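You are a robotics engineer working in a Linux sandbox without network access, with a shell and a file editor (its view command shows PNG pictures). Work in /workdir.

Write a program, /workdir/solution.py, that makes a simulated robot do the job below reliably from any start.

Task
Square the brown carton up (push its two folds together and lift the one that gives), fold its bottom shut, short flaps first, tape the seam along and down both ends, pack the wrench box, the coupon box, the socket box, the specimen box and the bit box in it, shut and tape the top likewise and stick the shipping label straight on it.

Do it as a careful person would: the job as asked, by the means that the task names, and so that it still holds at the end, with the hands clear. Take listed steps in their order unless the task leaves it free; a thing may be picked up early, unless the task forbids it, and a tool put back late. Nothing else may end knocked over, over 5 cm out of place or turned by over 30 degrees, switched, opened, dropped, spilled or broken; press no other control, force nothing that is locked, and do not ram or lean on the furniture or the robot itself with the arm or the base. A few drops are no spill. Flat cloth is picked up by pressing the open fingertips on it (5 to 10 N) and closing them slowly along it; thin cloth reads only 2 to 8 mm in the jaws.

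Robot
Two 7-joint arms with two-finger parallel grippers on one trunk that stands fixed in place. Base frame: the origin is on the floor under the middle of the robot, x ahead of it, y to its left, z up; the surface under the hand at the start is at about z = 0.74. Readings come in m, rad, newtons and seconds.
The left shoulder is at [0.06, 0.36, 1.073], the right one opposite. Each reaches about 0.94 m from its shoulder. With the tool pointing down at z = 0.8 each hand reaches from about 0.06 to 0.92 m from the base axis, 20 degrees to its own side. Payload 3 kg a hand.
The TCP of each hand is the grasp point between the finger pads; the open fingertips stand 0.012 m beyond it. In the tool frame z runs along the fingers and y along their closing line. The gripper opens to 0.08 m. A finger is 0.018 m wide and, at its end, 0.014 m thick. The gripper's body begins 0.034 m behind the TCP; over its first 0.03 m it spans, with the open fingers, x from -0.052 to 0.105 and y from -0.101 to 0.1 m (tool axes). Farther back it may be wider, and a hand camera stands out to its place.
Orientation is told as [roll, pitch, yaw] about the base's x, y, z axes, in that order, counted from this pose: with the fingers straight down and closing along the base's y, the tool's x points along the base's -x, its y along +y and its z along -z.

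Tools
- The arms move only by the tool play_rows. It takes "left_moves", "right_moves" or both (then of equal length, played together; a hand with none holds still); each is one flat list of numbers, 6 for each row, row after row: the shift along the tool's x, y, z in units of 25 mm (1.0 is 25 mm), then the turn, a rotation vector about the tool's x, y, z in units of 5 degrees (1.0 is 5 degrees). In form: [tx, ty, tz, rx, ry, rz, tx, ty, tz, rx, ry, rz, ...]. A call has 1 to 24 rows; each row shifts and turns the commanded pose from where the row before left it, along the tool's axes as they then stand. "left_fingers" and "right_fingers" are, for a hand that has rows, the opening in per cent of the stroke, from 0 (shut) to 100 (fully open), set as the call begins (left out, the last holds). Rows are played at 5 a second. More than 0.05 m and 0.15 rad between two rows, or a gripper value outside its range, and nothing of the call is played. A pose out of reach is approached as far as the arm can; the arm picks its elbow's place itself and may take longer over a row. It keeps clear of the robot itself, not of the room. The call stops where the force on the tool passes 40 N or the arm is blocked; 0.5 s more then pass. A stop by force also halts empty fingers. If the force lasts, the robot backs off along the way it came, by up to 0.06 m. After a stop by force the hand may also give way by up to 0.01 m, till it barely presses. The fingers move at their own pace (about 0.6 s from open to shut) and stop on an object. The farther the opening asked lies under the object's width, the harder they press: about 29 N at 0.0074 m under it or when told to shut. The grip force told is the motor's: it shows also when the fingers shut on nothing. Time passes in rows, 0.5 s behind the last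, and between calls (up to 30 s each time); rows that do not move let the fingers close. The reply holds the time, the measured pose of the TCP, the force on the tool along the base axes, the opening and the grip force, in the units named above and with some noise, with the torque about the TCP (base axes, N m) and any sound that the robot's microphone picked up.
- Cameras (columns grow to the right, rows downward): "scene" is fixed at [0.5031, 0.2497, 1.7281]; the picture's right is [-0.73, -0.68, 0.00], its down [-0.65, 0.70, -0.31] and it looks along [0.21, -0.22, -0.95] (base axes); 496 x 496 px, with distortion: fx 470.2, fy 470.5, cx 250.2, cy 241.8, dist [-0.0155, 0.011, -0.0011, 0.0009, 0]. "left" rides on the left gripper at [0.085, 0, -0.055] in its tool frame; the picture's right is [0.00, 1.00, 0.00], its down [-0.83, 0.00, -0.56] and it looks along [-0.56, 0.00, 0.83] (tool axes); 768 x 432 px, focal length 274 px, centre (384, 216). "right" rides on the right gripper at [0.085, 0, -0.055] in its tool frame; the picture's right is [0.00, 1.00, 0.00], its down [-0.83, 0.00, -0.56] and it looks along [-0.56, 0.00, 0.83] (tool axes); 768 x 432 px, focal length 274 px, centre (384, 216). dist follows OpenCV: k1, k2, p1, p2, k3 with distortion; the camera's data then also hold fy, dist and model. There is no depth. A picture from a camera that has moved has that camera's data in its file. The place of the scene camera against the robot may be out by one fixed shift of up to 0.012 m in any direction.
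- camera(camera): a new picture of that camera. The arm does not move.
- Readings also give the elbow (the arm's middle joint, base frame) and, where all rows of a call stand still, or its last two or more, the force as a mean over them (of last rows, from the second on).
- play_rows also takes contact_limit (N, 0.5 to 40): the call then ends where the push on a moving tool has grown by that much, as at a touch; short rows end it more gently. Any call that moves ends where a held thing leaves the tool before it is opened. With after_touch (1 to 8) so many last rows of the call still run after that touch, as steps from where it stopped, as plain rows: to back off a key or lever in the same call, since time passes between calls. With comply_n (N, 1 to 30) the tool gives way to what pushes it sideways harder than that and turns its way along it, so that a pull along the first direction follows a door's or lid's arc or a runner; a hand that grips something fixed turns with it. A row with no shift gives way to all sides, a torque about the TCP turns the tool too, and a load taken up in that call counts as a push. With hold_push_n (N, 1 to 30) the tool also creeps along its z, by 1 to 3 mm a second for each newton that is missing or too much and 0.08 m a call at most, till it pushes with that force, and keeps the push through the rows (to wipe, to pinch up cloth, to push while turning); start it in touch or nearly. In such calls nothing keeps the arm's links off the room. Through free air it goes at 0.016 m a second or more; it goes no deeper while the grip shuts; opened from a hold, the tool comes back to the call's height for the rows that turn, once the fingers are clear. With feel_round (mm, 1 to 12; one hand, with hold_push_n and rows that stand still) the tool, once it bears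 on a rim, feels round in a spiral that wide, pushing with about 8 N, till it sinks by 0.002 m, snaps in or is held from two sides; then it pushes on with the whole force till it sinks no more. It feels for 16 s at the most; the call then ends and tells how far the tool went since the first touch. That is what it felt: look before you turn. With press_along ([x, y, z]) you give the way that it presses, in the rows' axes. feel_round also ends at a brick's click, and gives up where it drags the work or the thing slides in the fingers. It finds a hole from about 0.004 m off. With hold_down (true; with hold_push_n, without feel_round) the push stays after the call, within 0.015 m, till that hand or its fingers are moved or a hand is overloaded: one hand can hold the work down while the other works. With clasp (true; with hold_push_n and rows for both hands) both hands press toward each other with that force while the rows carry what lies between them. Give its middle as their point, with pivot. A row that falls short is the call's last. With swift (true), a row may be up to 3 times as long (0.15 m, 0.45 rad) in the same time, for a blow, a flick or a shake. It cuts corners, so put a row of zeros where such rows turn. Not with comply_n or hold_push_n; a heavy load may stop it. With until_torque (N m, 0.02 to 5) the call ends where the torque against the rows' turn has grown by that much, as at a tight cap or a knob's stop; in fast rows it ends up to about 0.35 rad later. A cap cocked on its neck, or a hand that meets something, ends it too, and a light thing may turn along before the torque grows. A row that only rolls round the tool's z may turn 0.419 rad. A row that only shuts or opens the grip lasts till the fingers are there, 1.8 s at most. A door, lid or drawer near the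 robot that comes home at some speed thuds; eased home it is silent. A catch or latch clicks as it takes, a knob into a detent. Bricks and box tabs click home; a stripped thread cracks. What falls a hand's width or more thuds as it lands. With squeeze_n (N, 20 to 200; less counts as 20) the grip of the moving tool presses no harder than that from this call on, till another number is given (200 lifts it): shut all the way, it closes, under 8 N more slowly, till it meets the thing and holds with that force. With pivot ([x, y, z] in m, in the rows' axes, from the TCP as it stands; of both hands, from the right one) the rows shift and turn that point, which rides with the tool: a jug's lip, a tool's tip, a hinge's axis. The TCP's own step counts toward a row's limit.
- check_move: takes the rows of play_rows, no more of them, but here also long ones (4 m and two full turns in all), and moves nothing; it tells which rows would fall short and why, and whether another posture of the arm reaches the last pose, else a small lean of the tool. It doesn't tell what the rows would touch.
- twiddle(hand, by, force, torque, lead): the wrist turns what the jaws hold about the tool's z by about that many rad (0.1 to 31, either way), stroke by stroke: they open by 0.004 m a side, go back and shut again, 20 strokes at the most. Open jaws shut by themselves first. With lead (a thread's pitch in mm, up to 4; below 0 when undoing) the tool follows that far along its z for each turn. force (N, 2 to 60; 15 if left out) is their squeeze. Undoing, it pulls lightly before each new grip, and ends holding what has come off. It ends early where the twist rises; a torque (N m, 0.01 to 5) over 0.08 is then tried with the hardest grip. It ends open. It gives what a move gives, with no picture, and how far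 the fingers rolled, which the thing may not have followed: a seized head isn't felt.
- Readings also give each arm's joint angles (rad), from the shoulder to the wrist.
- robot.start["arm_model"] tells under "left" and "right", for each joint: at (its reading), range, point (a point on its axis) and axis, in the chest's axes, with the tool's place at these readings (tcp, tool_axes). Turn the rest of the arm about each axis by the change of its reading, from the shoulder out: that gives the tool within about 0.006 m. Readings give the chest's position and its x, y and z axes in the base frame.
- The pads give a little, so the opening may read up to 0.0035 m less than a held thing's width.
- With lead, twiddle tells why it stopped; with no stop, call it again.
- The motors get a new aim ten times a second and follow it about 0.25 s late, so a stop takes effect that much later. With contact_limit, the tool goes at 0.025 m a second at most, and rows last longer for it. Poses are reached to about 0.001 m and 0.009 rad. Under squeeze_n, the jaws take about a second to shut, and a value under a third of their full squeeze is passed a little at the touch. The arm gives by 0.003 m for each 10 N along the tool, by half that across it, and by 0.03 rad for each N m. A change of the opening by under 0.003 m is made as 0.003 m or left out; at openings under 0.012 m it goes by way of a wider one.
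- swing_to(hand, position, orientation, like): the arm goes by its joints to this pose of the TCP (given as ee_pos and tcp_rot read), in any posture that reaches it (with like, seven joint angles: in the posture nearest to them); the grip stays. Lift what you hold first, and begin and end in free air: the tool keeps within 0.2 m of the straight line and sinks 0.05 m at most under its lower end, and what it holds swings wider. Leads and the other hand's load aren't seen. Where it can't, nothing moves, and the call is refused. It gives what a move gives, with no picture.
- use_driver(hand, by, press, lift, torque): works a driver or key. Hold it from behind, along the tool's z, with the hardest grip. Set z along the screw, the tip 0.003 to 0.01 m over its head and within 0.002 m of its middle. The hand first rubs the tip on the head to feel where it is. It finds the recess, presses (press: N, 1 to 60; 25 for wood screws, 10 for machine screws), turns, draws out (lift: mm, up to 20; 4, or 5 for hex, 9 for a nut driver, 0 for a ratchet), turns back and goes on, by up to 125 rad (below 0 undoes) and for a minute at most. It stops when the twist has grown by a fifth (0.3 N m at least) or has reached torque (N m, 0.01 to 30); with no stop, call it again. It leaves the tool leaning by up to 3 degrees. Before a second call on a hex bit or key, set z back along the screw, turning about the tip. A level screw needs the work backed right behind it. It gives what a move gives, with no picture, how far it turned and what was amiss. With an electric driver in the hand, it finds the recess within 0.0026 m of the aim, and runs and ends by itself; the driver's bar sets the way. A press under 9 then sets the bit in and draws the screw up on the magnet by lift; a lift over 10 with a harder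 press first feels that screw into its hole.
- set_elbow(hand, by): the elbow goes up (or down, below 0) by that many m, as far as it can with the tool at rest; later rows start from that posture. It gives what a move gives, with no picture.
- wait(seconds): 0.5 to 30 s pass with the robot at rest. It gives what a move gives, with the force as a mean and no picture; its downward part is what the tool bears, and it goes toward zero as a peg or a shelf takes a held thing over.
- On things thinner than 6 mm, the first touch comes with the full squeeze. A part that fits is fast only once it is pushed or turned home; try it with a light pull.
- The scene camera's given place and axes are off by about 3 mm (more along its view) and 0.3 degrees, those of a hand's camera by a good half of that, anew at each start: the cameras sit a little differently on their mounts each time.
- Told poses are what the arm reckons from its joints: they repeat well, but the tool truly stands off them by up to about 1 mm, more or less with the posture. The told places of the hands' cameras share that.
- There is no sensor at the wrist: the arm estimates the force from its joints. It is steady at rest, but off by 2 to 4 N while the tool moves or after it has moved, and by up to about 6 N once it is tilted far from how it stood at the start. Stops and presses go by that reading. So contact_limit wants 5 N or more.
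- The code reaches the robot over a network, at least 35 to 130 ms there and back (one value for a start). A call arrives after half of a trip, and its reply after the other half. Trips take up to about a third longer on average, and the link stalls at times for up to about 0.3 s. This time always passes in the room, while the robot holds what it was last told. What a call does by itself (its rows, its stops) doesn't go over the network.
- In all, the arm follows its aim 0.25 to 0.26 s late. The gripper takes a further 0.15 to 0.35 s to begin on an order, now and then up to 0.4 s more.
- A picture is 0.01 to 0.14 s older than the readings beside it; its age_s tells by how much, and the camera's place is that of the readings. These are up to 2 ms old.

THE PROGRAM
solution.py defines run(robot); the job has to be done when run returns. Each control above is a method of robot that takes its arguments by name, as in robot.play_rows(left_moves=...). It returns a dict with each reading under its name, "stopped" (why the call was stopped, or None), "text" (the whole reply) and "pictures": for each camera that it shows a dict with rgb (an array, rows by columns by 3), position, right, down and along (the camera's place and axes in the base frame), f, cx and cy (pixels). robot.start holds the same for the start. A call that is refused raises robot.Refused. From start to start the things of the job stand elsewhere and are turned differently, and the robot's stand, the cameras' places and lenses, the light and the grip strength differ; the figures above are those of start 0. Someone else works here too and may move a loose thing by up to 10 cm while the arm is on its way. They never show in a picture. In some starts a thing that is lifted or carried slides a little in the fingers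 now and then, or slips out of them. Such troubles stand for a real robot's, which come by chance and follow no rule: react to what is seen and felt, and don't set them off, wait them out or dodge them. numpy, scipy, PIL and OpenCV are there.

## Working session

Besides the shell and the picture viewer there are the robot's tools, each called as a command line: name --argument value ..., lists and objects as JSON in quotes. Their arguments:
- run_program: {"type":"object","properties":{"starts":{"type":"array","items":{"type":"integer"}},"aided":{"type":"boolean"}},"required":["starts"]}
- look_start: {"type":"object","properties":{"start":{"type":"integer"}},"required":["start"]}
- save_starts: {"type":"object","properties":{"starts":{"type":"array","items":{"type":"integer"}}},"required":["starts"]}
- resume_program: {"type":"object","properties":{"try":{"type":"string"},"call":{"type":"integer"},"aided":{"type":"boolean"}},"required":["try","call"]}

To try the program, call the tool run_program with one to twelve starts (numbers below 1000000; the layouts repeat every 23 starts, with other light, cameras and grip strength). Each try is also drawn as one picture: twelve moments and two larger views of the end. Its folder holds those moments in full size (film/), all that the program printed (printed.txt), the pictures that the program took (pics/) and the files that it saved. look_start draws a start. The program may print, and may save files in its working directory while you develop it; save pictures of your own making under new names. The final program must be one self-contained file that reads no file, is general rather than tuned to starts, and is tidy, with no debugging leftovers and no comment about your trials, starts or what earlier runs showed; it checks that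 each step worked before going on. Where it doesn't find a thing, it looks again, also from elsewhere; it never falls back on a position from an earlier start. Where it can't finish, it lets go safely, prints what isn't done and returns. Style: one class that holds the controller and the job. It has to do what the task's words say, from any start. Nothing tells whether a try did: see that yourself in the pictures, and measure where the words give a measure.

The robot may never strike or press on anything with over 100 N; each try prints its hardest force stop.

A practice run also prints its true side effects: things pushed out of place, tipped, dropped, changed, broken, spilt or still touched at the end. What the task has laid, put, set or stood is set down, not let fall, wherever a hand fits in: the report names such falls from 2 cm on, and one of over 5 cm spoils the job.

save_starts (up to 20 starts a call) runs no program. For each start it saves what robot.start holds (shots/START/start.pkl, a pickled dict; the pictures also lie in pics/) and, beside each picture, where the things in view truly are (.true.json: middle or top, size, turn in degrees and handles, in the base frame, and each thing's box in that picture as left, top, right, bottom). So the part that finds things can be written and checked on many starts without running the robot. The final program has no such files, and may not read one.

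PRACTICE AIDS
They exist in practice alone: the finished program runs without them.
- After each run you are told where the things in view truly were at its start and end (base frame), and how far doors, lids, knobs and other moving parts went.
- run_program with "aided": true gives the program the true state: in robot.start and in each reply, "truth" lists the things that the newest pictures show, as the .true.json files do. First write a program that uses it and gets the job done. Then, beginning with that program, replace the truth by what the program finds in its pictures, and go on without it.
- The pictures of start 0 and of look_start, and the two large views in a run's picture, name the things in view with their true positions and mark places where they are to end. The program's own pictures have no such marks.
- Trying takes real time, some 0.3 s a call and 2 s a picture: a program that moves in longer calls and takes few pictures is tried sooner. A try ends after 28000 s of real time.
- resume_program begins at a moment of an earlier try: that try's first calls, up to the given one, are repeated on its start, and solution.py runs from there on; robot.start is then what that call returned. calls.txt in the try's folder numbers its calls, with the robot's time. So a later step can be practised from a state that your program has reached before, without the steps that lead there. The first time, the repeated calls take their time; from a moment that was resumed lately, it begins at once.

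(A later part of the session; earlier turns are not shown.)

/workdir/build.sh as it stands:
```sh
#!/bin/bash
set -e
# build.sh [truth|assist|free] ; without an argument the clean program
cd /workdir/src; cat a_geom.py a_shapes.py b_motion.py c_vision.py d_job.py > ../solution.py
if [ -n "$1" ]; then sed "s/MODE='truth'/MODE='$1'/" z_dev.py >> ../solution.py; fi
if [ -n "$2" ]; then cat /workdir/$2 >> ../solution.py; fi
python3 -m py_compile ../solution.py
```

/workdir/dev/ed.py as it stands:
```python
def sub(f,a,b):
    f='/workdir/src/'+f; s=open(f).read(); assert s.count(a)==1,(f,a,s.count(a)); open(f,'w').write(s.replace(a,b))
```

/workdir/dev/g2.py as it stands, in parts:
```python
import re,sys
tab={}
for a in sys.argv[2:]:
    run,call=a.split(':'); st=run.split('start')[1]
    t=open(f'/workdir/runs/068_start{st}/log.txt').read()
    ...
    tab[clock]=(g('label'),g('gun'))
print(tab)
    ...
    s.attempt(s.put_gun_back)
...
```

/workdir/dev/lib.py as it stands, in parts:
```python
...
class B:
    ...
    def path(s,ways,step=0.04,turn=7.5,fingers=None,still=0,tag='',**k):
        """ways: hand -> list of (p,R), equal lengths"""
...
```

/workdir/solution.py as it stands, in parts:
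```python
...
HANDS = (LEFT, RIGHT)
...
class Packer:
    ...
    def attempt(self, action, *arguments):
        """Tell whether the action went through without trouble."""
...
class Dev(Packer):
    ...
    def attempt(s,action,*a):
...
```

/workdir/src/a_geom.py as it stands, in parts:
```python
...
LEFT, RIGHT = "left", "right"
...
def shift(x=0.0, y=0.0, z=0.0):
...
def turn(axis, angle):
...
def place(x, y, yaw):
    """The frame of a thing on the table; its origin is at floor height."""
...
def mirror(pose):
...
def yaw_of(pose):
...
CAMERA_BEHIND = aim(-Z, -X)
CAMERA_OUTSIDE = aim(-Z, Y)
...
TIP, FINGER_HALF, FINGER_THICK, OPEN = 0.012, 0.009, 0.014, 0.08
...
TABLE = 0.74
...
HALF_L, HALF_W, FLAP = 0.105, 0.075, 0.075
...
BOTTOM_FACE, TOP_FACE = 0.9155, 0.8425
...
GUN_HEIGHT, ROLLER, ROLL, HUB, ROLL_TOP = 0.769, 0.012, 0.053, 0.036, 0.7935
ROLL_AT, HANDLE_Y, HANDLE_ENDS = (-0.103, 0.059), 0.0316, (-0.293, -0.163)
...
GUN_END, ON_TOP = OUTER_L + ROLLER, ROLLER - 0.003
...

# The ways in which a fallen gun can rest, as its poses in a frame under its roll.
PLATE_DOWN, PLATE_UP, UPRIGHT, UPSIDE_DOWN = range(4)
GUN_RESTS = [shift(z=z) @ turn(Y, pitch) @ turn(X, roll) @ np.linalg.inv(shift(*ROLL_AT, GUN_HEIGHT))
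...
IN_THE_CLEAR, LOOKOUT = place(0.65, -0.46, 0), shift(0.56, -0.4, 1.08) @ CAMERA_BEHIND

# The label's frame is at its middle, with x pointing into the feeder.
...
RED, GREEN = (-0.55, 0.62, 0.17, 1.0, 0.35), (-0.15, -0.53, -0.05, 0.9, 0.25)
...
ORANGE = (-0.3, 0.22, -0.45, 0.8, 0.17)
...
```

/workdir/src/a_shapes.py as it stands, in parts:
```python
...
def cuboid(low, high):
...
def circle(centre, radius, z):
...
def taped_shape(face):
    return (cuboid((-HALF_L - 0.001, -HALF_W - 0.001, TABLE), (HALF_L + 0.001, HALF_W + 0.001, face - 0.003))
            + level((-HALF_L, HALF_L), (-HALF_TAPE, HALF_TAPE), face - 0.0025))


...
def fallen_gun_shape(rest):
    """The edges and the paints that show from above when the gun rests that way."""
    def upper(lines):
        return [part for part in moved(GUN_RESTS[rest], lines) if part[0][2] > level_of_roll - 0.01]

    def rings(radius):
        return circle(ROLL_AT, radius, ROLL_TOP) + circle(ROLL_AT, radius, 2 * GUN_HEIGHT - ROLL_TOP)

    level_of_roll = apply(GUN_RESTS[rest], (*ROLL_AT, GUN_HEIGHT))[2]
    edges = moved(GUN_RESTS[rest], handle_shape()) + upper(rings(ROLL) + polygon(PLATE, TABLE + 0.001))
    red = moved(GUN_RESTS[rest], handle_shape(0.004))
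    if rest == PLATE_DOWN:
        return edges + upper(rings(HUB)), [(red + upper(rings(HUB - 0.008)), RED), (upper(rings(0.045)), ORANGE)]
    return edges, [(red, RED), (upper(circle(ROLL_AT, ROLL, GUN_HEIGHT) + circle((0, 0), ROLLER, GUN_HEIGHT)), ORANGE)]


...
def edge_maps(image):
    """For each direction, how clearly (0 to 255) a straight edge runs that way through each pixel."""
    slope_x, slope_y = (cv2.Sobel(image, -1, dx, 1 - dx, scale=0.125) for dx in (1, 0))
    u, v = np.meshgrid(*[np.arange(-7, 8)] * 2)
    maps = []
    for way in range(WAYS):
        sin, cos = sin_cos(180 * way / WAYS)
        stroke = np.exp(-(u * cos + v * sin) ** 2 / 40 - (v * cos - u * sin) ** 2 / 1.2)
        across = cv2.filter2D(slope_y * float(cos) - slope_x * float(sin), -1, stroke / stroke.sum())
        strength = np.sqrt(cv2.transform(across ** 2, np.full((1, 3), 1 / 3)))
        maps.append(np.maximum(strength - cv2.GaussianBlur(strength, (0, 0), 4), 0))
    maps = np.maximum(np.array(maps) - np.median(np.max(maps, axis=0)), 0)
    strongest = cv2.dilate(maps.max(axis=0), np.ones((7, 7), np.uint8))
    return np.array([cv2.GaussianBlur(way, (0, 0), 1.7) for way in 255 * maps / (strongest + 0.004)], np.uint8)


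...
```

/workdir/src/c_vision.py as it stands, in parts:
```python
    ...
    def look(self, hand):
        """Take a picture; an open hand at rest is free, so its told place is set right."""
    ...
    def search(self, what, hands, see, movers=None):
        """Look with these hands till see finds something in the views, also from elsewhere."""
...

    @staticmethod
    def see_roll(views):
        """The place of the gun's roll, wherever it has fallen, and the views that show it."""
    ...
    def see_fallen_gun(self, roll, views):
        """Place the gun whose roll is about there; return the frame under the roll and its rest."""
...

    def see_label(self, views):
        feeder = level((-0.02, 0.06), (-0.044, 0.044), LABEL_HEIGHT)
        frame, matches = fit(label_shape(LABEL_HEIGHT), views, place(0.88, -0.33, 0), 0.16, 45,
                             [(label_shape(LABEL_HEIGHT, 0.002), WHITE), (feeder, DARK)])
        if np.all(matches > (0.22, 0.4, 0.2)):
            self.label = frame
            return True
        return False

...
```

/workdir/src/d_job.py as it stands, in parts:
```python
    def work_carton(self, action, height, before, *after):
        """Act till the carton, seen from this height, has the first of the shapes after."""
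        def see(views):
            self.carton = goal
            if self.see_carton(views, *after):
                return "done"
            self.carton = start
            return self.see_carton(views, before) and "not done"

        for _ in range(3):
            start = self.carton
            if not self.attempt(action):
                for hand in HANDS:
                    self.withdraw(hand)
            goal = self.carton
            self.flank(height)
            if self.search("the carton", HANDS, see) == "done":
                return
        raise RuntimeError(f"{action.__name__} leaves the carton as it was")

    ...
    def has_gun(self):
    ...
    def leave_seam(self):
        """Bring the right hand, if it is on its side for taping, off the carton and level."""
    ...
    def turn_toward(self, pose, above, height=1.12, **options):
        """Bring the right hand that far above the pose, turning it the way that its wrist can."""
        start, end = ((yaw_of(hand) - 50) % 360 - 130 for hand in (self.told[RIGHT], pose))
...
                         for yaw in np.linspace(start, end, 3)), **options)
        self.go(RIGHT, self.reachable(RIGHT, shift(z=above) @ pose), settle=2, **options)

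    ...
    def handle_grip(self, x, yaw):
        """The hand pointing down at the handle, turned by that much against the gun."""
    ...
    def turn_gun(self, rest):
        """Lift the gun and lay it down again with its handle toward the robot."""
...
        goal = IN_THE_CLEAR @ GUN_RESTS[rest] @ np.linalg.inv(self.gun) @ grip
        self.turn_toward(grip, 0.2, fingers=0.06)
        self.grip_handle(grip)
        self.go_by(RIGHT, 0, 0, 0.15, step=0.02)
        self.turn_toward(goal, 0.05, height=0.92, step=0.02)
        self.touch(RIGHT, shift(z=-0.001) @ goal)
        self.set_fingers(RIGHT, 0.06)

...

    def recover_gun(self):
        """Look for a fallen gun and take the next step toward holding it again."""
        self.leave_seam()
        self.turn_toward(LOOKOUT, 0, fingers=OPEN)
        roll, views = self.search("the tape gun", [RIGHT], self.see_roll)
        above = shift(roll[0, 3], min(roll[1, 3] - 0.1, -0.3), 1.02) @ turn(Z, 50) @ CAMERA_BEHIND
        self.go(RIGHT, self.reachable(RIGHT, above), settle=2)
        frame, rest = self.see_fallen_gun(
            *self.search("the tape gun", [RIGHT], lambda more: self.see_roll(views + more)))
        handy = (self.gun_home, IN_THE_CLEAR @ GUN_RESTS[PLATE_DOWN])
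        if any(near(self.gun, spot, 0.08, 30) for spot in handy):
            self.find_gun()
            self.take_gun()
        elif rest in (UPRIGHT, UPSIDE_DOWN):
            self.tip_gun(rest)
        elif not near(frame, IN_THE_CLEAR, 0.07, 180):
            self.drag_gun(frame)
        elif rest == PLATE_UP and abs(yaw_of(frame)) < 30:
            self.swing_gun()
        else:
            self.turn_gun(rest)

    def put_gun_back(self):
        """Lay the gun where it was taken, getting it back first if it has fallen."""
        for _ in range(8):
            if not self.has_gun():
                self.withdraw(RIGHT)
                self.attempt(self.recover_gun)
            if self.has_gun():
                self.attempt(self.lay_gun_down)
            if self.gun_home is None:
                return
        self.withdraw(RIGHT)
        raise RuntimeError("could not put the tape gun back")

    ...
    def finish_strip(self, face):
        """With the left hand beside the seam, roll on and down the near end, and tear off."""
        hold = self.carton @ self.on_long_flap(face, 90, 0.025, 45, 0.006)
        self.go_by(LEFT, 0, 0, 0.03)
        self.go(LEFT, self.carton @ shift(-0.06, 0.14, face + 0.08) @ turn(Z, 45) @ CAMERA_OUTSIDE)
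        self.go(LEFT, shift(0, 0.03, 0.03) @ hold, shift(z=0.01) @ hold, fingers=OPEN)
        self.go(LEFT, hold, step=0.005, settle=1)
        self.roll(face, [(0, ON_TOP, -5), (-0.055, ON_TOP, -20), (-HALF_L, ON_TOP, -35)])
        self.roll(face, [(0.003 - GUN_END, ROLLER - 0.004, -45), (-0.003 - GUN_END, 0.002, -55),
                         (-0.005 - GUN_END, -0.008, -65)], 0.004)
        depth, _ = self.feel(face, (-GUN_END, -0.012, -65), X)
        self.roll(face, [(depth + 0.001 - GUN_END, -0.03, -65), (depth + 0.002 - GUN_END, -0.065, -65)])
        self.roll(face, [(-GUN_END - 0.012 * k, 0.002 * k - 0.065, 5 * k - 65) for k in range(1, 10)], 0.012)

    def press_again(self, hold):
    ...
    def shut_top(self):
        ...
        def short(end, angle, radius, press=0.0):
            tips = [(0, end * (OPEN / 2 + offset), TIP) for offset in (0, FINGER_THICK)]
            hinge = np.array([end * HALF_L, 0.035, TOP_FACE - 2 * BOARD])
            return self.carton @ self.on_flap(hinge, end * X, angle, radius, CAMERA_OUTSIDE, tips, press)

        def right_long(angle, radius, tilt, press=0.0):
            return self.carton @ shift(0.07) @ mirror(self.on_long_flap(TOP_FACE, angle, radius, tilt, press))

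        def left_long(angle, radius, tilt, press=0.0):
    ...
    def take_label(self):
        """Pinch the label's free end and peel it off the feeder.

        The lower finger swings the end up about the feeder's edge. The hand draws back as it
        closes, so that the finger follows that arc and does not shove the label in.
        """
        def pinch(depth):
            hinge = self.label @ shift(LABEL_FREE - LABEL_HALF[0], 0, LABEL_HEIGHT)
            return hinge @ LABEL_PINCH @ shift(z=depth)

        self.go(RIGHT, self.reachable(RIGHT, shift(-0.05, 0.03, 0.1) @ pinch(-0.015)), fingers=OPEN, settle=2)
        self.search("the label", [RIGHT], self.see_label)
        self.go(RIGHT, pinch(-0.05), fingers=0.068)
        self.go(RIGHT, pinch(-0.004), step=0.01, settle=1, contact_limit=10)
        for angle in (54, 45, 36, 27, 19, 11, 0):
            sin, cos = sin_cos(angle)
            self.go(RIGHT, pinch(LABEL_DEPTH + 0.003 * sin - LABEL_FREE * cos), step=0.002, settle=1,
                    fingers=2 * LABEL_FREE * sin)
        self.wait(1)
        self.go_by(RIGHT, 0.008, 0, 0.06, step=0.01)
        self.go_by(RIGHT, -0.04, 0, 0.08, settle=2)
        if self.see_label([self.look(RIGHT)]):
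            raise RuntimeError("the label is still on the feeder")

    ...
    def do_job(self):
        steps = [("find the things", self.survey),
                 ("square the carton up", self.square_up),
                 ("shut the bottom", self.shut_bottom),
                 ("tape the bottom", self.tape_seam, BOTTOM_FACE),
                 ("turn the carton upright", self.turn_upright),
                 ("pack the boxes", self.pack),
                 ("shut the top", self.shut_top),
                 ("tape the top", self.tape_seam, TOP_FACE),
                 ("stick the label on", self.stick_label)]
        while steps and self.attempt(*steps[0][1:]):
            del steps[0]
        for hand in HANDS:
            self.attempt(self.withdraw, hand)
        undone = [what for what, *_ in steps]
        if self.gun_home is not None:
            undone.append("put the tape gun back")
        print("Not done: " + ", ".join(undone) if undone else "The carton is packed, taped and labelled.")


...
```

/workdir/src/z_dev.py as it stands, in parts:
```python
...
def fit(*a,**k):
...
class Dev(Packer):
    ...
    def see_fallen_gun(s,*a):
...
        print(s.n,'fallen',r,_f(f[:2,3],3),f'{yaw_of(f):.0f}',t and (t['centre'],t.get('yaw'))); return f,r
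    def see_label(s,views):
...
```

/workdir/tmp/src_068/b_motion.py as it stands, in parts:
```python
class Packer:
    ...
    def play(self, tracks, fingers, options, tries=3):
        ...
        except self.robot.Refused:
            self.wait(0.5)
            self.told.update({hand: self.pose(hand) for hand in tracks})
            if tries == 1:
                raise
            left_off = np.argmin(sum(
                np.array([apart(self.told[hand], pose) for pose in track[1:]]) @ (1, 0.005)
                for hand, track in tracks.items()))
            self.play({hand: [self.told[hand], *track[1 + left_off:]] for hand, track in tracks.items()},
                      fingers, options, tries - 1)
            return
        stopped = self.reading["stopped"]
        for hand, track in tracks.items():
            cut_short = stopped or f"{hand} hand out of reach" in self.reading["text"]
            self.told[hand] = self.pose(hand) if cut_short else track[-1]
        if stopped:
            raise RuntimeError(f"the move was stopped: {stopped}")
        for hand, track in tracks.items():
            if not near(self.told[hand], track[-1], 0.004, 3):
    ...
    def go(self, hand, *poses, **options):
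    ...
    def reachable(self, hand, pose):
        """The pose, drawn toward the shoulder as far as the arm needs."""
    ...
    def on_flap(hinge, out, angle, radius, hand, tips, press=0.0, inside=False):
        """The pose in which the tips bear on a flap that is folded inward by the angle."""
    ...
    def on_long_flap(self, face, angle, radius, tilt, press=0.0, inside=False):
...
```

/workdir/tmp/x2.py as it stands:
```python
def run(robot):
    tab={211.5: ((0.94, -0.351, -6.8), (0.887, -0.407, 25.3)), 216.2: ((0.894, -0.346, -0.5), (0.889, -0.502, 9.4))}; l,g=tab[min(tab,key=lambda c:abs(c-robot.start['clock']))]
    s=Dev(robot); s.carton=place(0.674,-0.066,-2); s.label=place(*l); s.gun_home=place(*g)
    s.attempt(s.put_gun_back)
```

View /workdir/tmp/m.png

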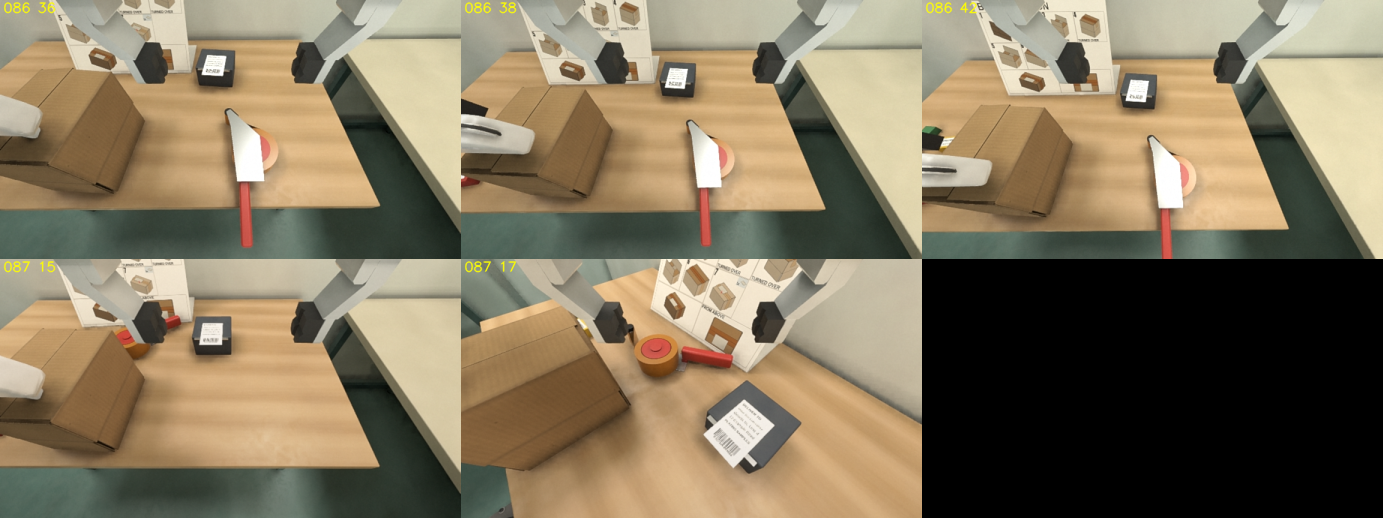

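```bash
cd /workdir; python3 - <<'E'
import sys,re; sys.path.insert(0,'dev')
from ed import sub
sub('a_geom.py','IN_THE_CLEAR, LOOKOUT = place(0.65, -0.46, 0), shift(0.56, -0.4, 1.08) @ CAMERA_BEHIND\n','''IN_THE_CLEAR = place(0.65, -0.46, 0)
LOOKOUTS = [shift(x, y, z) @ turn(Z, yaw) @ CAMERA_BEHIND
            for x, y, z, yaw in ((0.56, -0.4, 1.08, 0), (0.58, -0.62, 0.96, 45), (0.76, -0.32, 1.02, 70))]
''')
sub('d_job.py','''    def recover_gun(self):
        """Look for a fallen gun and take the next step toward holding it again."""
        self.leave_seam()
        self.turn_toward(LOOKOUT, 0, fingers=OPEN)
        roll, views = self.search("the tape gun", [RIGHT], self.see_roll)
        above = shift(roll[0, 3], min(roll[1, 3] - 0.1, -0.3), 1.02) @ turn(Z, 50) @ CAMERA_BEHIND
        self.go(RIGHT, self.reachable(RIGHT, above), settle=2)
        frame, rest = self.see_fallen_gun(
            *self.search("the tape gun", [RIGHT], lambda more: self.see_roll(views + more)))
''','''    def find_fallen_gun(self):
        for lookout in LOOKOUTS:
            self.turn_toward(lookout, 0, fingers=OPEN)
            view = self.look(RIGHT)
            roll, match = find_roll([view])
            if match > 0.2:
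                above = shift(roll[0, 3], min(roll[1, 3] - 0.1, -0.3), 1.02) @ turn(Z, 50) @ CAMERA_BEHIND
                self.go(RIGHT, self.reachable(RIGHT, above), settle=2)
                found = self.see_fallen_gun([view, self.look(RIGHT)])
                if found:
                    return found
        raise RuntimeError("the tape gun is not to be seen")

    def recover_gun(self):
        """Look for a fallen gun and take the next step toward holding it again."""
        self.leave_seam()
        frame, rest = self.find_fallen_gun()
''')
s=open('src/c_vision.py').read()
a=s.index('    @staticmethod\n    def see_roll'); b=s.index('    def see_label(')
s=s[:a]+'''    def see_fallen_gun(self, views):
        """Place the gun however it rests; return the frame under its roll and that rest."""
        roll, fits = find_roll(views)[0], []
        for rest in range(len(GUN_RESTS)):
            edges, paints = fallen_gun_shape(rest)
            fits += [(*fit(edges, views, roll @ turn(Z, yaw), 0.04, 30, paints), rest)
                     for yaw in range(0, 360, 60)]
        frame, matches, rest = max(fits, key=lambda found: found[1] @ (3, 1, 1))
        if matches[1] < 0.25:
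            return None
        self.gun = frame @ GUN_RESTS[rest]
        return frame, rest

'''+s[b:]
open('src/c_vision.py','w').write(s)
s=open('src/a_shapes.py').read()
s=s.rstrip('\n')+'''


def find_roll(views):
    """About where the roll of a fallen tape gun is, and how orange it is there."""
    ring = circle((0, 0), 0.045, 0.78)
    frame, matches = fit(ring, views, place(0.75, -0.35, 0), 0.33, 0, [(ring, ORANGE)] * 3)
    return frame, matches[1]
'''
open('src/a_shapes.py','w').write(s)
sub('z_dev.py','''f,r=super().see_fallen_gun(*a); _fits.clear(); t=s.T.get('red tape gun')
''','''fr=super().see_fallen_gun(*a); _fits.clear(); t=s.T.get('red tape gun')
        if not fr: print(s.n,'no fallen gun'); return fr
        f,r=fr
''')
E
head -5 src/b_motion.py; python3 dev/g2.py 0 086_start46:125; ./build.sh dev tmp/x2.py
```

```text
class Packer:
    """Controls the robot and does the job."""

{340.6: ((0.94, -0.351, -6.8), (0.887, -0.407, 25.3))}
```

resume_program --try "086_start46" --call 125

```text
start 46: the program ran to its end; ended at 503 s after 46 calls; force stops 0; side effects: sp carton back bottom is still touched; sp carton front bottom is still touched; picture: runs/088_start46/film.png
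truly, at the start (base frame, m): brown carton middle [0.681, -0.005, 0.742], turned -91.0 degrees; wrench box middle [0.759, 0.342, 0.751], turned -6.0 degrees; brown carton inside top [0.639, -0.004, 0.818], turned -91.0 degrees; coupon box middle [0.698, 0.168, 0.752], turned -103.0 degrees; socket box middle [0.621, 0.214, 0.756], turned -81.0 degrees; specimen box middle [0.769, 0.22, 0.755], turned -82.0 degrees; bit box middle [0.856, 0.149, 0.754], turned -96.0 degrees; shipping label middle [0.939, -0.351, 0.815], turned -96.0 degrees; brown carton back bottom flap middle [0.593, -0.154, 0.751], turned to 0.0 degrees (shut 90.0, open 0.0); brown carton back wall middle [0.679, -0.155, 0.751], turned to 178.0 degrees (shut 90.0, open 0.0); brown carton back top flap middle [0.766, -0.156, 0.751], turned to 0.0 degrees (shut 90.0, open 0.0); brown carton left bottom flap middle [0.599, 0.026, 0.748], turned to 0.0 degrees (shut 90.0, open 0.0); red tape gun middle [0.739, -0.422, 0.769], turned 26.0 degrees; brown carton front bottom flap middle [0.595, -0.004, 0.742], turned to 0.0 degrees (shut 90.0, open 0.0); brown carton left wall middle [0.682, 0.025, 0.748], turned to 2.0 degrees (shut 90.0, open 0.0); brown carton front top flap middle [0.768, -0.006, 0.742], turned to 0.0 degrees (shut 90.0, open 0.0)
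truly, at the end (base frame, m): brown carton middle [0.682, 0.012, 0.864], turned 179.0 degrees; wrench box middle [0.759, 0.342, 0.751], turned -6.0 degrees; brown carton inside top [0.68, -0.064, 0.906], turned 179.0 degrees; coupon box middle [0.698, 0.168, 0.752], turned -103.0 degrees; socket box middle [0.621, 0.214, 0.756], turned -81.0 degrees; specimen box middle [0.769, 0.22, 0.755], turned -82.0 degrees; bit box middle [0.856, 0.149, 0.754], turned -96.0 degrees; shipping label middle [0.939, -0.351, 0.815], turned -96.0 degrees; brown carton right bottom flap middle [0.608, -0.064, 0.907], turned to 91.3 degrees (shut 90.0, open 0.0); brown carton back bottom flap middle [0.673, -0.103, 0.915], turned to 85.4 degrees (shut 90.0, open 0.0); brown carton front bottom flap middle [0.681, -0.026, 0.915], turned to 85.4 degrees (shut 90.0, open 0.0); brown carton right wall middle [0.57, -0.062, 0.864], turned to 87.8 degrees (shut 90.0, open 0.0); brown carton back wall middle [0.672, -0.141, 0.864], turned to 92.2 degrees (shut 90.0, open 0.0); brown carton left bottom flap middle [0.746, -0.065, 0.907], turned to 92.2 degrees (shut 90.0, open 0.0); brown carton right top flap middle [0.57, -0.062, 0.781], turned to -0.0 degrees (shut 90.0, open 0.0); brown carton back top flap middle [0.672, -0.141, 0.778], turned to 0.9 degrees (shut 90.0, open 0.0)
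truly, parts that move: brown carton back bottom flap turns from 90 (shut) to 0 (open) degrees: 0 at the start, 0 to 89.1 on the way, 85.4 at the end; brown carton back wall turns from 90 (shut) to 0 (open) degrees: 178 at the start, 92.1 to 178 on the way, 92.2 at the end; brown carton back top flap turns from 90 (shut) to 0 (open) degrees: 0 at the start, 0 to 1.7 on the way, 0.9 at the end; brown carton left bottom flap turns from 90 (shut) to 0 (open) degrees: 0 at the start, 0 to 92.5 on the way, 92.2 at the end; brown carton front bottom flap turns from 90 (shut) to 0 (open) degrees: 0 at the start, 0 to 89 on the way, 85.4 at the end; brown carton left wall turns from 90 (shut) to 0 (open) degrees: 2 at the start, 2 to 2 on the way, 2 at the end; brown carton front top flap turns from 90 (shut) to 0 (open) degrees: 0 at the start, 0 to 0 on the way, 0 at the end; brown carton right bottom flap turns from 90 (shut) to 0 (open) degrees: 91.6 at the start, 91.3 to 91.6 on the way, 91.3 at the end
G0; 9 fallen 1 [0.654 -0.456] 2 None
32 fallen 0 [0.669 -0.492] -10 None
m [37 164]
```

```bash
cd /workdir; python3 - <<'E'
import sys,re; sys.path.insert(0,'dev')
from ed import sub
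sub('d_job.py','''        for hand in HANDS:
            self.attempt(self.withdraw, hand)
        undone''','''        if self.has_gun():
            self.attempt(self.put_gun_back)
        for hand in HANDS:
            self.attempt(self.withdraw, hand)
        undone''')
E
./build.sh; wc solution.py; python3 -m pyflakes solution.py 2>&1 | head; python3 - <<'E'
import re,ast
s=open('/workdir/solution.py').read()
t=ast.parse(s)
names=set()
for n in ast.walk(t):
    if isinstance(n,ast.FunctionDef): names.add(n.name)
for n in t.body:
    if isinstance(n,ast.Assign):
        for x in ast.walk(n.targets[0]):
            if isinstance(x,ast.Name): names.add(x.id)
print([n for n in names if len(re.findall(r'\b'+n+r'\b',s))<2])
print([(i+1,len(l)) for i,l in enumerate(s.split('\n')) if len(l)>104])
E
```

```text
 1574  8667 75116 solution.py
python3.13: No module named pyflakes
['__init__']
[(134, 109), (137, 106), (227, 109), (253, 113), (254, 119), (340, 105), (357, 111), (482, 105), (1077, 115), (1109, 106), (1225, 109), (1427, 105), (1430, 110), (1484, 110), (1570, 106)]
```

```bash
cd /workdir; python3 - <<'E'
import sys,re; sys.path.insert(0,'dev')
from ed import sub
sub('a_geom.py','''GUN_RESTS = [shift(z=z) @ turn(Y, pitch) @ turn(X, roll) @ np.linalg.inv(shift(*ROLL_AT, GUN_HEIGHT))
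             for z, pitch, roll in ((0.769, 0, 0), (0.769, -2.5, 180), (0.8, -8.7, 68), (0.794, -21.5, -90))]''',
'''GUN_RESTS = [
    shift(z=z) @ turn(Y, pitch) @ turn(X, roll) @ np.linalg.inv(shift(*ROLL_AT, GUN_HEIGHT))
    for z, pitch, roll in ((0.769, 0, 0), (0.769, -2.5, 180), (0.8, -8.7, 68), (0.794, -21.5, -90))]''')
sub('a_geom.py','''LOOKOUTS = [shift(x, y, z) @ turn(Z, yaw) @ CAMERA_BEHIND
            for x, y, z, yaw in ((0.56, -0.4, 1.08, 0), (0.58, -0.62, 0.96, 45), (0.76, -0.32, 1.02, 70))]''',
'''LOOKOUTS = [
    shift(x, y, z) @ turn(Z, yaw) @ CAMERA_BEHIND
    for x, y, z, yaw in ((0.56, -0.4, 1.08, 0), (0.58, -0.62, 0.96, 45), (0.76, -0.32, 1.02, 70))]''')
sub('a_geom.py','''PLATE = ((-0.178, 0.018), (-0.178, 0.069), (-0.077, 0.07), (0.005, 0.003), (0, -0.008), (-0.062, 0.011))''',
'''PLATE = ((-0.178, 0.018), (-0.178, 0.069), (-0.077, 0.07),
         (0.005, 0.003), (0, -0.008), (-0.062, 0.011))''')
sub('a_shapes.py','''    return (cuboid((-HALF_L - 0.001, -HALF_W - 0.001, TABLE), (HALF_L + 0.001, HALF_W + 0.001, face - 0.003))
''','''    x, y = HALF_L + 0.001, HALF_W + 0.001
    return (cuboid((-x, -y, TABLE), (x, y, face - 0.003))
''')
sub('a_shapes.py','''        return edges + upper(rings(HUB)), [(red + upper(rings(HUB - 0.008)), RED), (upper(rings(0.045)), ORANGE)]
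    return edges, [(red, RED), (upper(circle(ROLL_AT, ROLL, GUN_HEIGHT) + circle((0, 0), ROLLER, GUN_HEIGHT)), ORANGE)]
''','''        edges += upper(rings(HUB))
        red += upper(rings(HUB - 0.008))
        tape = rings(0.045)
    else:
        tape = circle(ROLL_AT, ROLL, GUN_HEIGHT) + circle((0, 0), ROLLER, GUN_HEIGHT)
    return edges, [(red, RED), (upper(tape), ORANGE)]
''')
sub('a_shapes.py','''    return np.array([cv2.GaussianBlur(way, (0, 0), 1.7) for way in 255 * maps / (strongest + 0.004)], np.uint8)
''','''    maps = 255 * maps / (strongest + 0.004)
    return np.array([cv2.GaussianBlur(way, (0, 0), 1.7) for way in maps], np.uint8)
''')
sub('a_shapes.py','''        across = cv2.filter2D(slope_y * float(cos) - slope_x * float(sin), -1, stroke / stroke.sum())
''','''        slope = slope_y * float(cos) - slope_x * float(sin)
        across = cv2.filter2D(slope, -1, stroke / stroke.sum())
''')
sub('d_job.py','''        self.go(RIGHT, *(shift(0.6, -0.44, height) @ turn(Z, yaw) @ CAMERA_BEHIND''','''        self.go(RIGHT, *(shift(0.6, -0.44, height) @ turn(Z, yaw) @ CAMERA_BEHIND''')
sub('d_job.py','''        grip = self.handle_grip(-0.202 if rest == PLATE_UP else -0.18, 0 if -100 < yaw_of(self.gun) < 130 else 180)
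''','''        grip = self.handle_grip(-0.202 if rest == PLATE_UP else -0.18,
                                0 if -100 < yaw_of(self.gun) < 130 else 180)
''')
sub('d_job.py','''                above = shift(roll[0, 3], min(roll[1, 3] - 0.1, -0.3), 1.02) @ turn(Z, 50) @ CAMERA_BEHIND
                self.go(RIGHT, self.reachable(RIGHT, above), settle=2)
''','''                above = shift(z=1.02) @ place(roll[0, 3], min(roll[1, 3] - 0.1, -0.3), 50)
                self.go(RIGHT, self.reachable(RIGHT, above @ CAMERA_BEHIND), settle=2)
''')
sub('d_job.py','''        self.roll(face, [(depth + 0.001 - GUN_END, -0.03, -65), (depth + 0.002 - GUN_END, -0.065, -65)])
        self.roll(face, [(-GUN_END - 0.012 * k, 0.002 * k - 0.065, 5 * k - 65) for k in range(1, 10)], 0.012)
''','''        wall = depth - GUN_END
        self.roll(face, [(wall + 0.001, -0.03, -65), (wall + 0.002, -0.065, -65)])
        tearing = [(-GUN_END - 0.012 * k, 0.002 * k - 0.065, 5 * k - 65) for k in range(1, 10)]
        self.roll(face, tearing, 0.012)
''')
sub('d_job.py','''            return self.carton @ self.on_flap(hinge, end * X, angle, radius, CAMERA_OUTSIDE, tips, press)
''','''            pose = self.on_flap(hinge, end * X, angle, radius, CAMERA_OUTSIDE, tips, press)
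            return self.carton @ pose
''')
sub('d_job.py','''            return self.carton @ shift(0.07) @ mirror(self.on_long_flap(TOP_FACE, angle, radius, tilt, press))
''','''            pose = self.on_long_flap(TOP_FACE, angle, radius, tilt, press)
            return self.carton @ shift(0.07) @ mirror(pose)
''')
sub('d_job.py','''        self.go(RIGHT, self.reachable(RIGHT, shift(-0.05, 0.03, 0.1) @ pinch(-0.015)), fingers=OPEN, settle=2)
''','''        self.go(RIGHT, self.reachable(RIGHT, shift(-0.05, 0.03, 0.1) @ pinch(-0.015)),
                fingers=OPEN, settle=2)
''')
sub('d_job.py','''        print("Not done: " + ", ".join(undone) if undone else "The carton is packed, taped and labelled.")
''','''        print("Not done: " + ", ".join(undone) if undone else "The job is done.")
''')
sub('b_motion.py','''            self.play({hand: [self.told[hand], *track[1 + left_off:]] for hand, track in tracks.items()},
                      fingers, options, tries - 1)
''','''            rest = {hand: [self.told[hand], *track[1 + left_off:]] for hand, track in tracks.items()}
            self.play(rest, fingers, options, tries - 1)
''')
E
./build.sh dev; rm -rf tmp/src_089; cp -r src tmp/src_089; awk 'length>104' solution.py | head -3 | cut -c1-80
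```

```text
    misfit = (view["colours"] - np.median(wood, axis=0) - colour[:3]) / (colour[
            if n not in('where','play','move','go','go_by','go_both','spread','s
            extra=[l for l in r['text'].split('\n') if not l.startswith(('clock'
```

run_program --starts '[115,116,117,118,119,120,121,122,123,124,125,126]'

```text
start 115: the program ran to its end; ended at 751 s after 345 calls; force stops 0; side effects: none; picture: runs/089_start115/film.png
truly, at the start (base frame, m): brown carton middle [0.681, -0.005, 0.742], turned -91.0 degrees; wrench box middle [0.759, 0.342, 0.751], turned -6.0 degrees; brown carton inside top [0.639, -0.004, 0.818], turned -91.0 degrees; coupon box middle [0.698, 0.168, 0.752], turned -103.0 degrees; socket box middle [0.621, 0.214, 0.756], turned -81.0 degrees; specimen box middle [0.769, 0.22, 0.755], turned -82.0 degrees; bit box middle [0.856, 0.149, 0.754], turned -96.0 degrees; shipping label middle [0.939, -0.351, 0.815], turned -96.0 degrees; brown carton back bottom flap middle [0.593, -0.154, 0.751], turned to 0.0 degrees (shut 90.0, open 0.0); brown carton left bottom flap middle [0.599, 0.026, 0.748], turned to 0.0 degrees (shut 90.0, open 0.0); brown carton front bottom flap middle [0.595, -0.004, 0.742], turned to 0.0 degrees (shut 90.0, open 0.0); brown carton back wall middle [0.679, -0.155, 0.751], turned to 178.0 degrees (shut 90.0, open 0.0); brown carton left wall middle [0.682, 0.025, 0.748], turned to 2.0 degrees (shut 90.0, open 0.0); brown carton back top flap middle [0.766, -0.156, 0.751], turned to 0.0 degrees (shut 90.0, open 0.0); brown carton front top flap middle [0.768, -0.006, 0.742], turned to 0.0 degrees (shut 90.0, open 0.0); brown carton left top flap middle [0.764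, 0.024, 0.748], turned to 0.0 degrees (shut 90.0, open 0.0)
truly, at the end (base frame, m): brown carton middle [0.667, 0.012, 0.79], turned 3.0 degrees; shipping label middle [0.67, -0.024, 0.84], turned -86.0 degrees; brown carton back top flap middle [0.68, -0.103, 0.838], turned to 89.9 degrees (shut 90.0, open 0.0); brown carton front top flap middle [0.669, -0.027, 0.838], turned to 90.0 degrees (shut 90.0, open 0.0); brown carton back wall middle [0.682, -0.141, 0.79], turned to 92.6 degrees (shut 90.0, open 0.0); brown carton left top flap middle [0.606, -0.067, 0.834], turned to 89.7 degrees (shut 90.0, open 0.0); brown carton right top flap middle [0.743, -0.063, 0.834], turned to 89.7 degrees (shut 90.0, open 0.0); brown carton left wall middle [0.568, -0.071, 0.79], turned to 87.4 degrees (shut 90.0, open 0.0); brown carton right wall middle [0.781, -0.059, 0.79], turned to 87.4 degrees (shut 90.0, open 0.0); red tape gun middle [0.742, -0.424, 0.769], turned 25.0 degrees; label feeder middle [0.972, -0.354, 0.777], turned -96.0 degrees
truly, parts that move: brown carton back bottom flap turns from 90 (shut) to 0 (open) degrees: 0 at the start, -2.2 to 90.4 on the way, 90 at the end; brown carton left bottom flap turns from 90 (shut) to 0 (open) degrees: 0 at the start, 0 to 155 on the way, 89.7 at the end; brown carton front bottom flap turns from 90 (shut) to 0 (open) degrees: 0 at the start, 0 to 90.3 on the way, 90 at the end; brown carton back wall turns from 90 (shut) to 0 (open) degrees: 178 at the start, 45 to 178 on the way, 92.6 at the end; brown carton left wall turns from 90 (shut) to 0 (open) degrees: 2 at the start, 2 to 95.1 on the way, 87.4 at the end; brown carton back top flap turns from 90 (shut) to 0 (open) degrees: 0 at the start, -143.1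 to 90.1 on the way, 89.9 at the end; brown carton front top flap turns from 90 (shut) to 0 (open) degrees: 0 at the start, -141.2 to 90.1 on the way, 90 at the end; brown carton left top flap turns from 90 (shut) to 0 (open) degrees: 0 at the start, 0 to 107.5 on the way, 89.7 at the end
m [38 162] m [36 162] feel 2/3.6 feel 5/1.8 G45; wre f26 dip0 o0 y174; soc f14 dip0 o0 y99; cou f18 dip0 o0 y77; soc f102 dip0 o0 y99; spe f38 dip0 o0 y98; bit f18 dip6 o0 y173; m [37 160] m [35 162] feel 2/3.3 feel 2/2.8 G45; 321 take_label:1511 label NOT FOUND [24 53 5]
325 touch:522 stopped in row 12 (right hand): the force on the tool changed by as much as was asked; the
label [39 85] [-1 37] -0.4; label [32 65] [-0 44] -0.4; The job is done.

start 116: the program ran to its end; ended at 733 s after 332 calls; force stops 0; side effects: none; picture: runs/089_start116/film.png
truly, at the start (base frame, m): brown carton middle [0.737, -0.024, 0.742], turned -96.0 degrees; wrench box middle [0.685, 0.309, 0.751], turned -6.0 degrees; brown carton inside top [0.695, -0.02, 0.818], turned -96.0 degrees; coupon box middle [0.706, 0.167, 0.752], turned -84.0 degrees; socket box middle [0.604, 0.187, 0.756], turned -60.0 degrees; specimen box middle [0.796, 0.221, 0.755], turned -93.0 degrees; bit box middle [0.884, 0.154, 0.754], turned -110.0 degrees; shipping label middle [0.898, -0.281, 0.815], turned -98.0 degrees; brown carton back bottom flap middle [0.636, -0.164, 0.751], turned to 0.0 degrees (shut 90.0, open 0.0); brown carton back wall middle [0.722, -0.173, 0.751], turned to 178.0 degrees (shut 90.0, open 0.0); brown carton front bottom flap middle [0.651, -0.015, 0.742], turned to 0.0 degrees (shut 90.0, open 0.0); brown carton left bottom flap middle [0.658, 0.014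, 0.748], turned to 0.0 degrees (shut 90.0, open 0.0); brown carton back top flap middle [0.808, -0.182, 0.751], turned to 0.0 degrees (shut 90.0, open 0.0); brown carton left wall middle [0.74, 0.006, 0.748], turned to 2.0 degrees (shut 90.0, open 0.0); brown carton front top flap middle [0.823, -0.033, 0.742], turned to 0.0 degrees (shut 90.0, open 0.0); brown carton left top flap middle [0.822, -0.002, 0.748], turned to 0.0 degrees (shut 90.0, open 0.0)
truly, at the end (base frame, m): brown carton middle [0.671, 0.013, 0.79], turned 2.0 degrees; shipping label middle [0.675, -0.027, 0.84], turned -88.0 degrees; brown carton back top flap middle [0.679, -0.103, 0.838], turned to 89.9 degrees (shut 90.0, open 0.0); brown carton front top flap middle [0.673, -0.026, 0.838], turned to 90.0 degrees (shut 90.0, open 0.0); brown carton back wall middle [0.68, -0.141, 0.79], turned to 91.8 degrees (shut 90.0, open 0.0); brown carton right top flap middle [0.745, -0.063, 0.834], turned to 89.7 degrees (shut 90.0, open 0.0); brown carton left top flap middle [0.607, -0.065, 0.834], turned to 89.7 degrees (shut 90.0, open 0.0); brown carton left wall middle [0.569, -0.067, 0.79], turned to 88.2 degrees (shut 90.0, open 0.0); brown carton right wall middle [0.783, -0.061, 0.79], turned to 88.2 degrees (shut 90.0, open 0.0); label feeder middle [0.931, -0.285, 0.777], turned -98.0 degrees; red tape gun middle [0.782, -0.485, 0.769], turned 3.0 degrees; leaflet middle [1.072, 0.064, 0.873], turned -99.0 degrees
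truly, parts that move: brown carton back bottom flap turns from 90 (shut) to 0 (open) degrees: 0 at the start, -2.2 to 90.4 on the way, 90 at the end; brown carton back wall turns from 90 (shut) to 0 (open) degrees: 178 at the start, 45 to 178 on the way, 91.8 at the end; brown carton front bottom flap turns from 90 (shut) to 0 (open) degrees: 0 at the start, 0 to 90.4 on the way, 90 at the end; brown carton left bottom flap turns from 90 (shut) to 0 (open) degrees: 0 at the start, 0 to 151 on the way, 89.7 at the end; brown carton back top flap turns from 90 (shut) to 0 (open) degrees: 0 at the start, -143.1 to 90.1 on the way, 89.9 at the end; brown carton left wall turns from 90 (shut) to 0 (open) degrees: 2 at the start, 2 to 95.4 on the way, 88.2 at the end; brown carton front top flap turns from 90 (shut) to 0 (open) degrees: 0 at the start, -143.2 to 90.1 on the way, 90 at the end; brown carton left top flap turns from 90 (shut) to 0 (open) degrees: 0 at the start, 0 to 113.5 on the way, 89.7 at the end
m [32 156] m [30 157] feel 2/3.7 feel 2/1.8 G27; wre f32 dip0 o0 y175; cou f8 dip0 o0 y96; soc f41 dip0 o0 y121; spe f29 dip0 o0 y87; bit f6 dip10 o0 y160; m [37 159] m [37 161] feel 2/2.8 feel 2/1.8 G28; 308 take_label:1511 label NOT FOUND [10 19 56]
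312 touch:522 stopped in row 12 (right hand): the force on the tool changed by as much as was asked; the
label [38 83] [1 38] -0.0; label [34 51] [-0 39] 0.7; The job is done.

start 117: the program ran to its end; ended at 761 s after 339 calls; force stops 0; side effects: none; picture: runs/089_start117/film.png
truly, at the start (base frame, m): brown carton middle [0.676, -0.018, 0.742], turned -89.0 degrees; wrench box middle [0.793, 0.32, 0.751], turned -2.0 degrees; brown carton inside top [0.634, -0.019, 0.818], turned -89.0 degrees; coupon box middle [0.707, 0.199, 0.752], turned -85.0 degrees; socket box middle [0.605, 0.168, 0.756], turned -106.0 degrees; specimen box middle [0.782, 0.198, 0.755], turned -104.0 degrees; bit box middle [0.899, 0.223, 0.754], turned -78.0 degrees; shipping label middle [0.863, -0.309, 0.815], turned -90.0 degrees; brown carton back bottom flap middle [0.594, -0.17, 0.751], turned to 0.0 degrees (shut 90.0, open 0.0); brown carton back wall middle [0.68, -0.168, 0.751], turned to 178.0 degrees (shut 90.0, open 0.0); brown carton back top flap middle [0.766, -0.166, 0.751], turned to 0.0 degrees (shut 90.0, open 0.0); brown carton front bottom flap middle [0.59, -0.02, 0.742], turned to 0.0 degrees (shut 90.0, open 0.0); brown carton left bottom flap middle [0.593, 0.01, 0.748], turned to 0.0 degrees (shut 90.0, open 0.0); brown carton left wall middle [0.676, 0.012, 0.748], turned to 2.0 degrees (shut 90.0, open 0.0); label feeder middle [0.896, -0.308, 0.777], turned -90.0 degrees; brown carton front top flap middle [0.763, -0.016, 0.742], turned to 0.0 degrees (shut 90.0, open 0.0)
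truly, at the end (base frame, m): brown carton middle [0.658, 0.01, 0.79], turned 5.0 degrees; shipping label middle [0.662, -0.028, 0.84], turned -85.0 degrees; brown carton back top flap middle [0.675, -0.104, 0.838], turned to 90.0 degrees (shut 90.0, open 0.0); brown carton front top flap middle [0.662, -0.028, 0.838], turned to 90.2 degrees (shut 90.0, open 0.0); brown carton back wall middle [0.679, -0.142, 0.79], turned to 92.5 degrees (shut 90.0, open 0.0); brown carton left top flap middle [0.6, -0.071, 0.834], turned to 89.9 degrees (shut 90.0, open 0.0); brown carton right top flap middle [0.737, -0.061, 0.834], turned to 89.9 degrees (shut 90.0, open 0.0); brown carton left wall middle [0.562, -0.076, 0.79], turned to 87.5 degrees (shut 90.0, open 0.0); brown carton right wall middle [0.775, -0.057, 0.79], turned to 87.5 degrees (shut 90.0, open 0.0); label feeder middle [0.896, -0.308, 0.777], turned -90.0 degrees; red tape gun middle [0.778, -0.501, 0.769], turned 6.0 degrees; leaflet middle [1.078, 0.019, 0.873], turned -83.0 degrees
truly, parts that move: brown carton back bottom flap turns from 90 (shut) to 0 (open) degrees: 0 at the start, -2.2 to 90.3 on the way, 90 at the end; brown carton back wall turns from 90 (shut) to 0 (open) degrees: 178 at the start, 45 to 178 on the way, 92.5 at the end; brown carton back top flap turns from 90 (shut) to 0 (open) degrees: 0 at the start, -146.6 to 90.3 on the way, 90 at the end; brown carton front bottom flap turns from 90 (shut) to 0 (open) degrees: 0 at the start, 0 to 90.4 on the way, 90 at the end; brown carton left bottom flap turns from 90 (shut) to 0 (open) degrees: 0 at the start, 0 to 151.8 on the way, 89.7 at the end; brown carton left wall turns from 90 (shut) to 0 (open) degrees: 2 at the start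, 2 to 95.1 on the way, 87.5 at the end; brown carton front top flap turns from 90 (shut) to 0 (open) degrees: 0 at the start, -140 to 90.3 on the way, 90.2 at the end; brown carton left top flap turns from 90 (shut) to 0 (open) degrees: 0 at the start, 0 to 116 on the way, 89.9 at the end
m [38 163] m [36 166] feel 2/2.9 feel 11/1.2 G21; wre f26 dip0 o0 y179; cou f8 dip5 o15 y95; soc f29 dip0 o0 y74; spe f36 dip0 o0 y77; bit f87 dip10 o0 y13; m [40 166] m [38 170] feel 5/3.8 feel 11/0.9 G21; 315 take_label:1511 label NOT FOUND [16 74 1]
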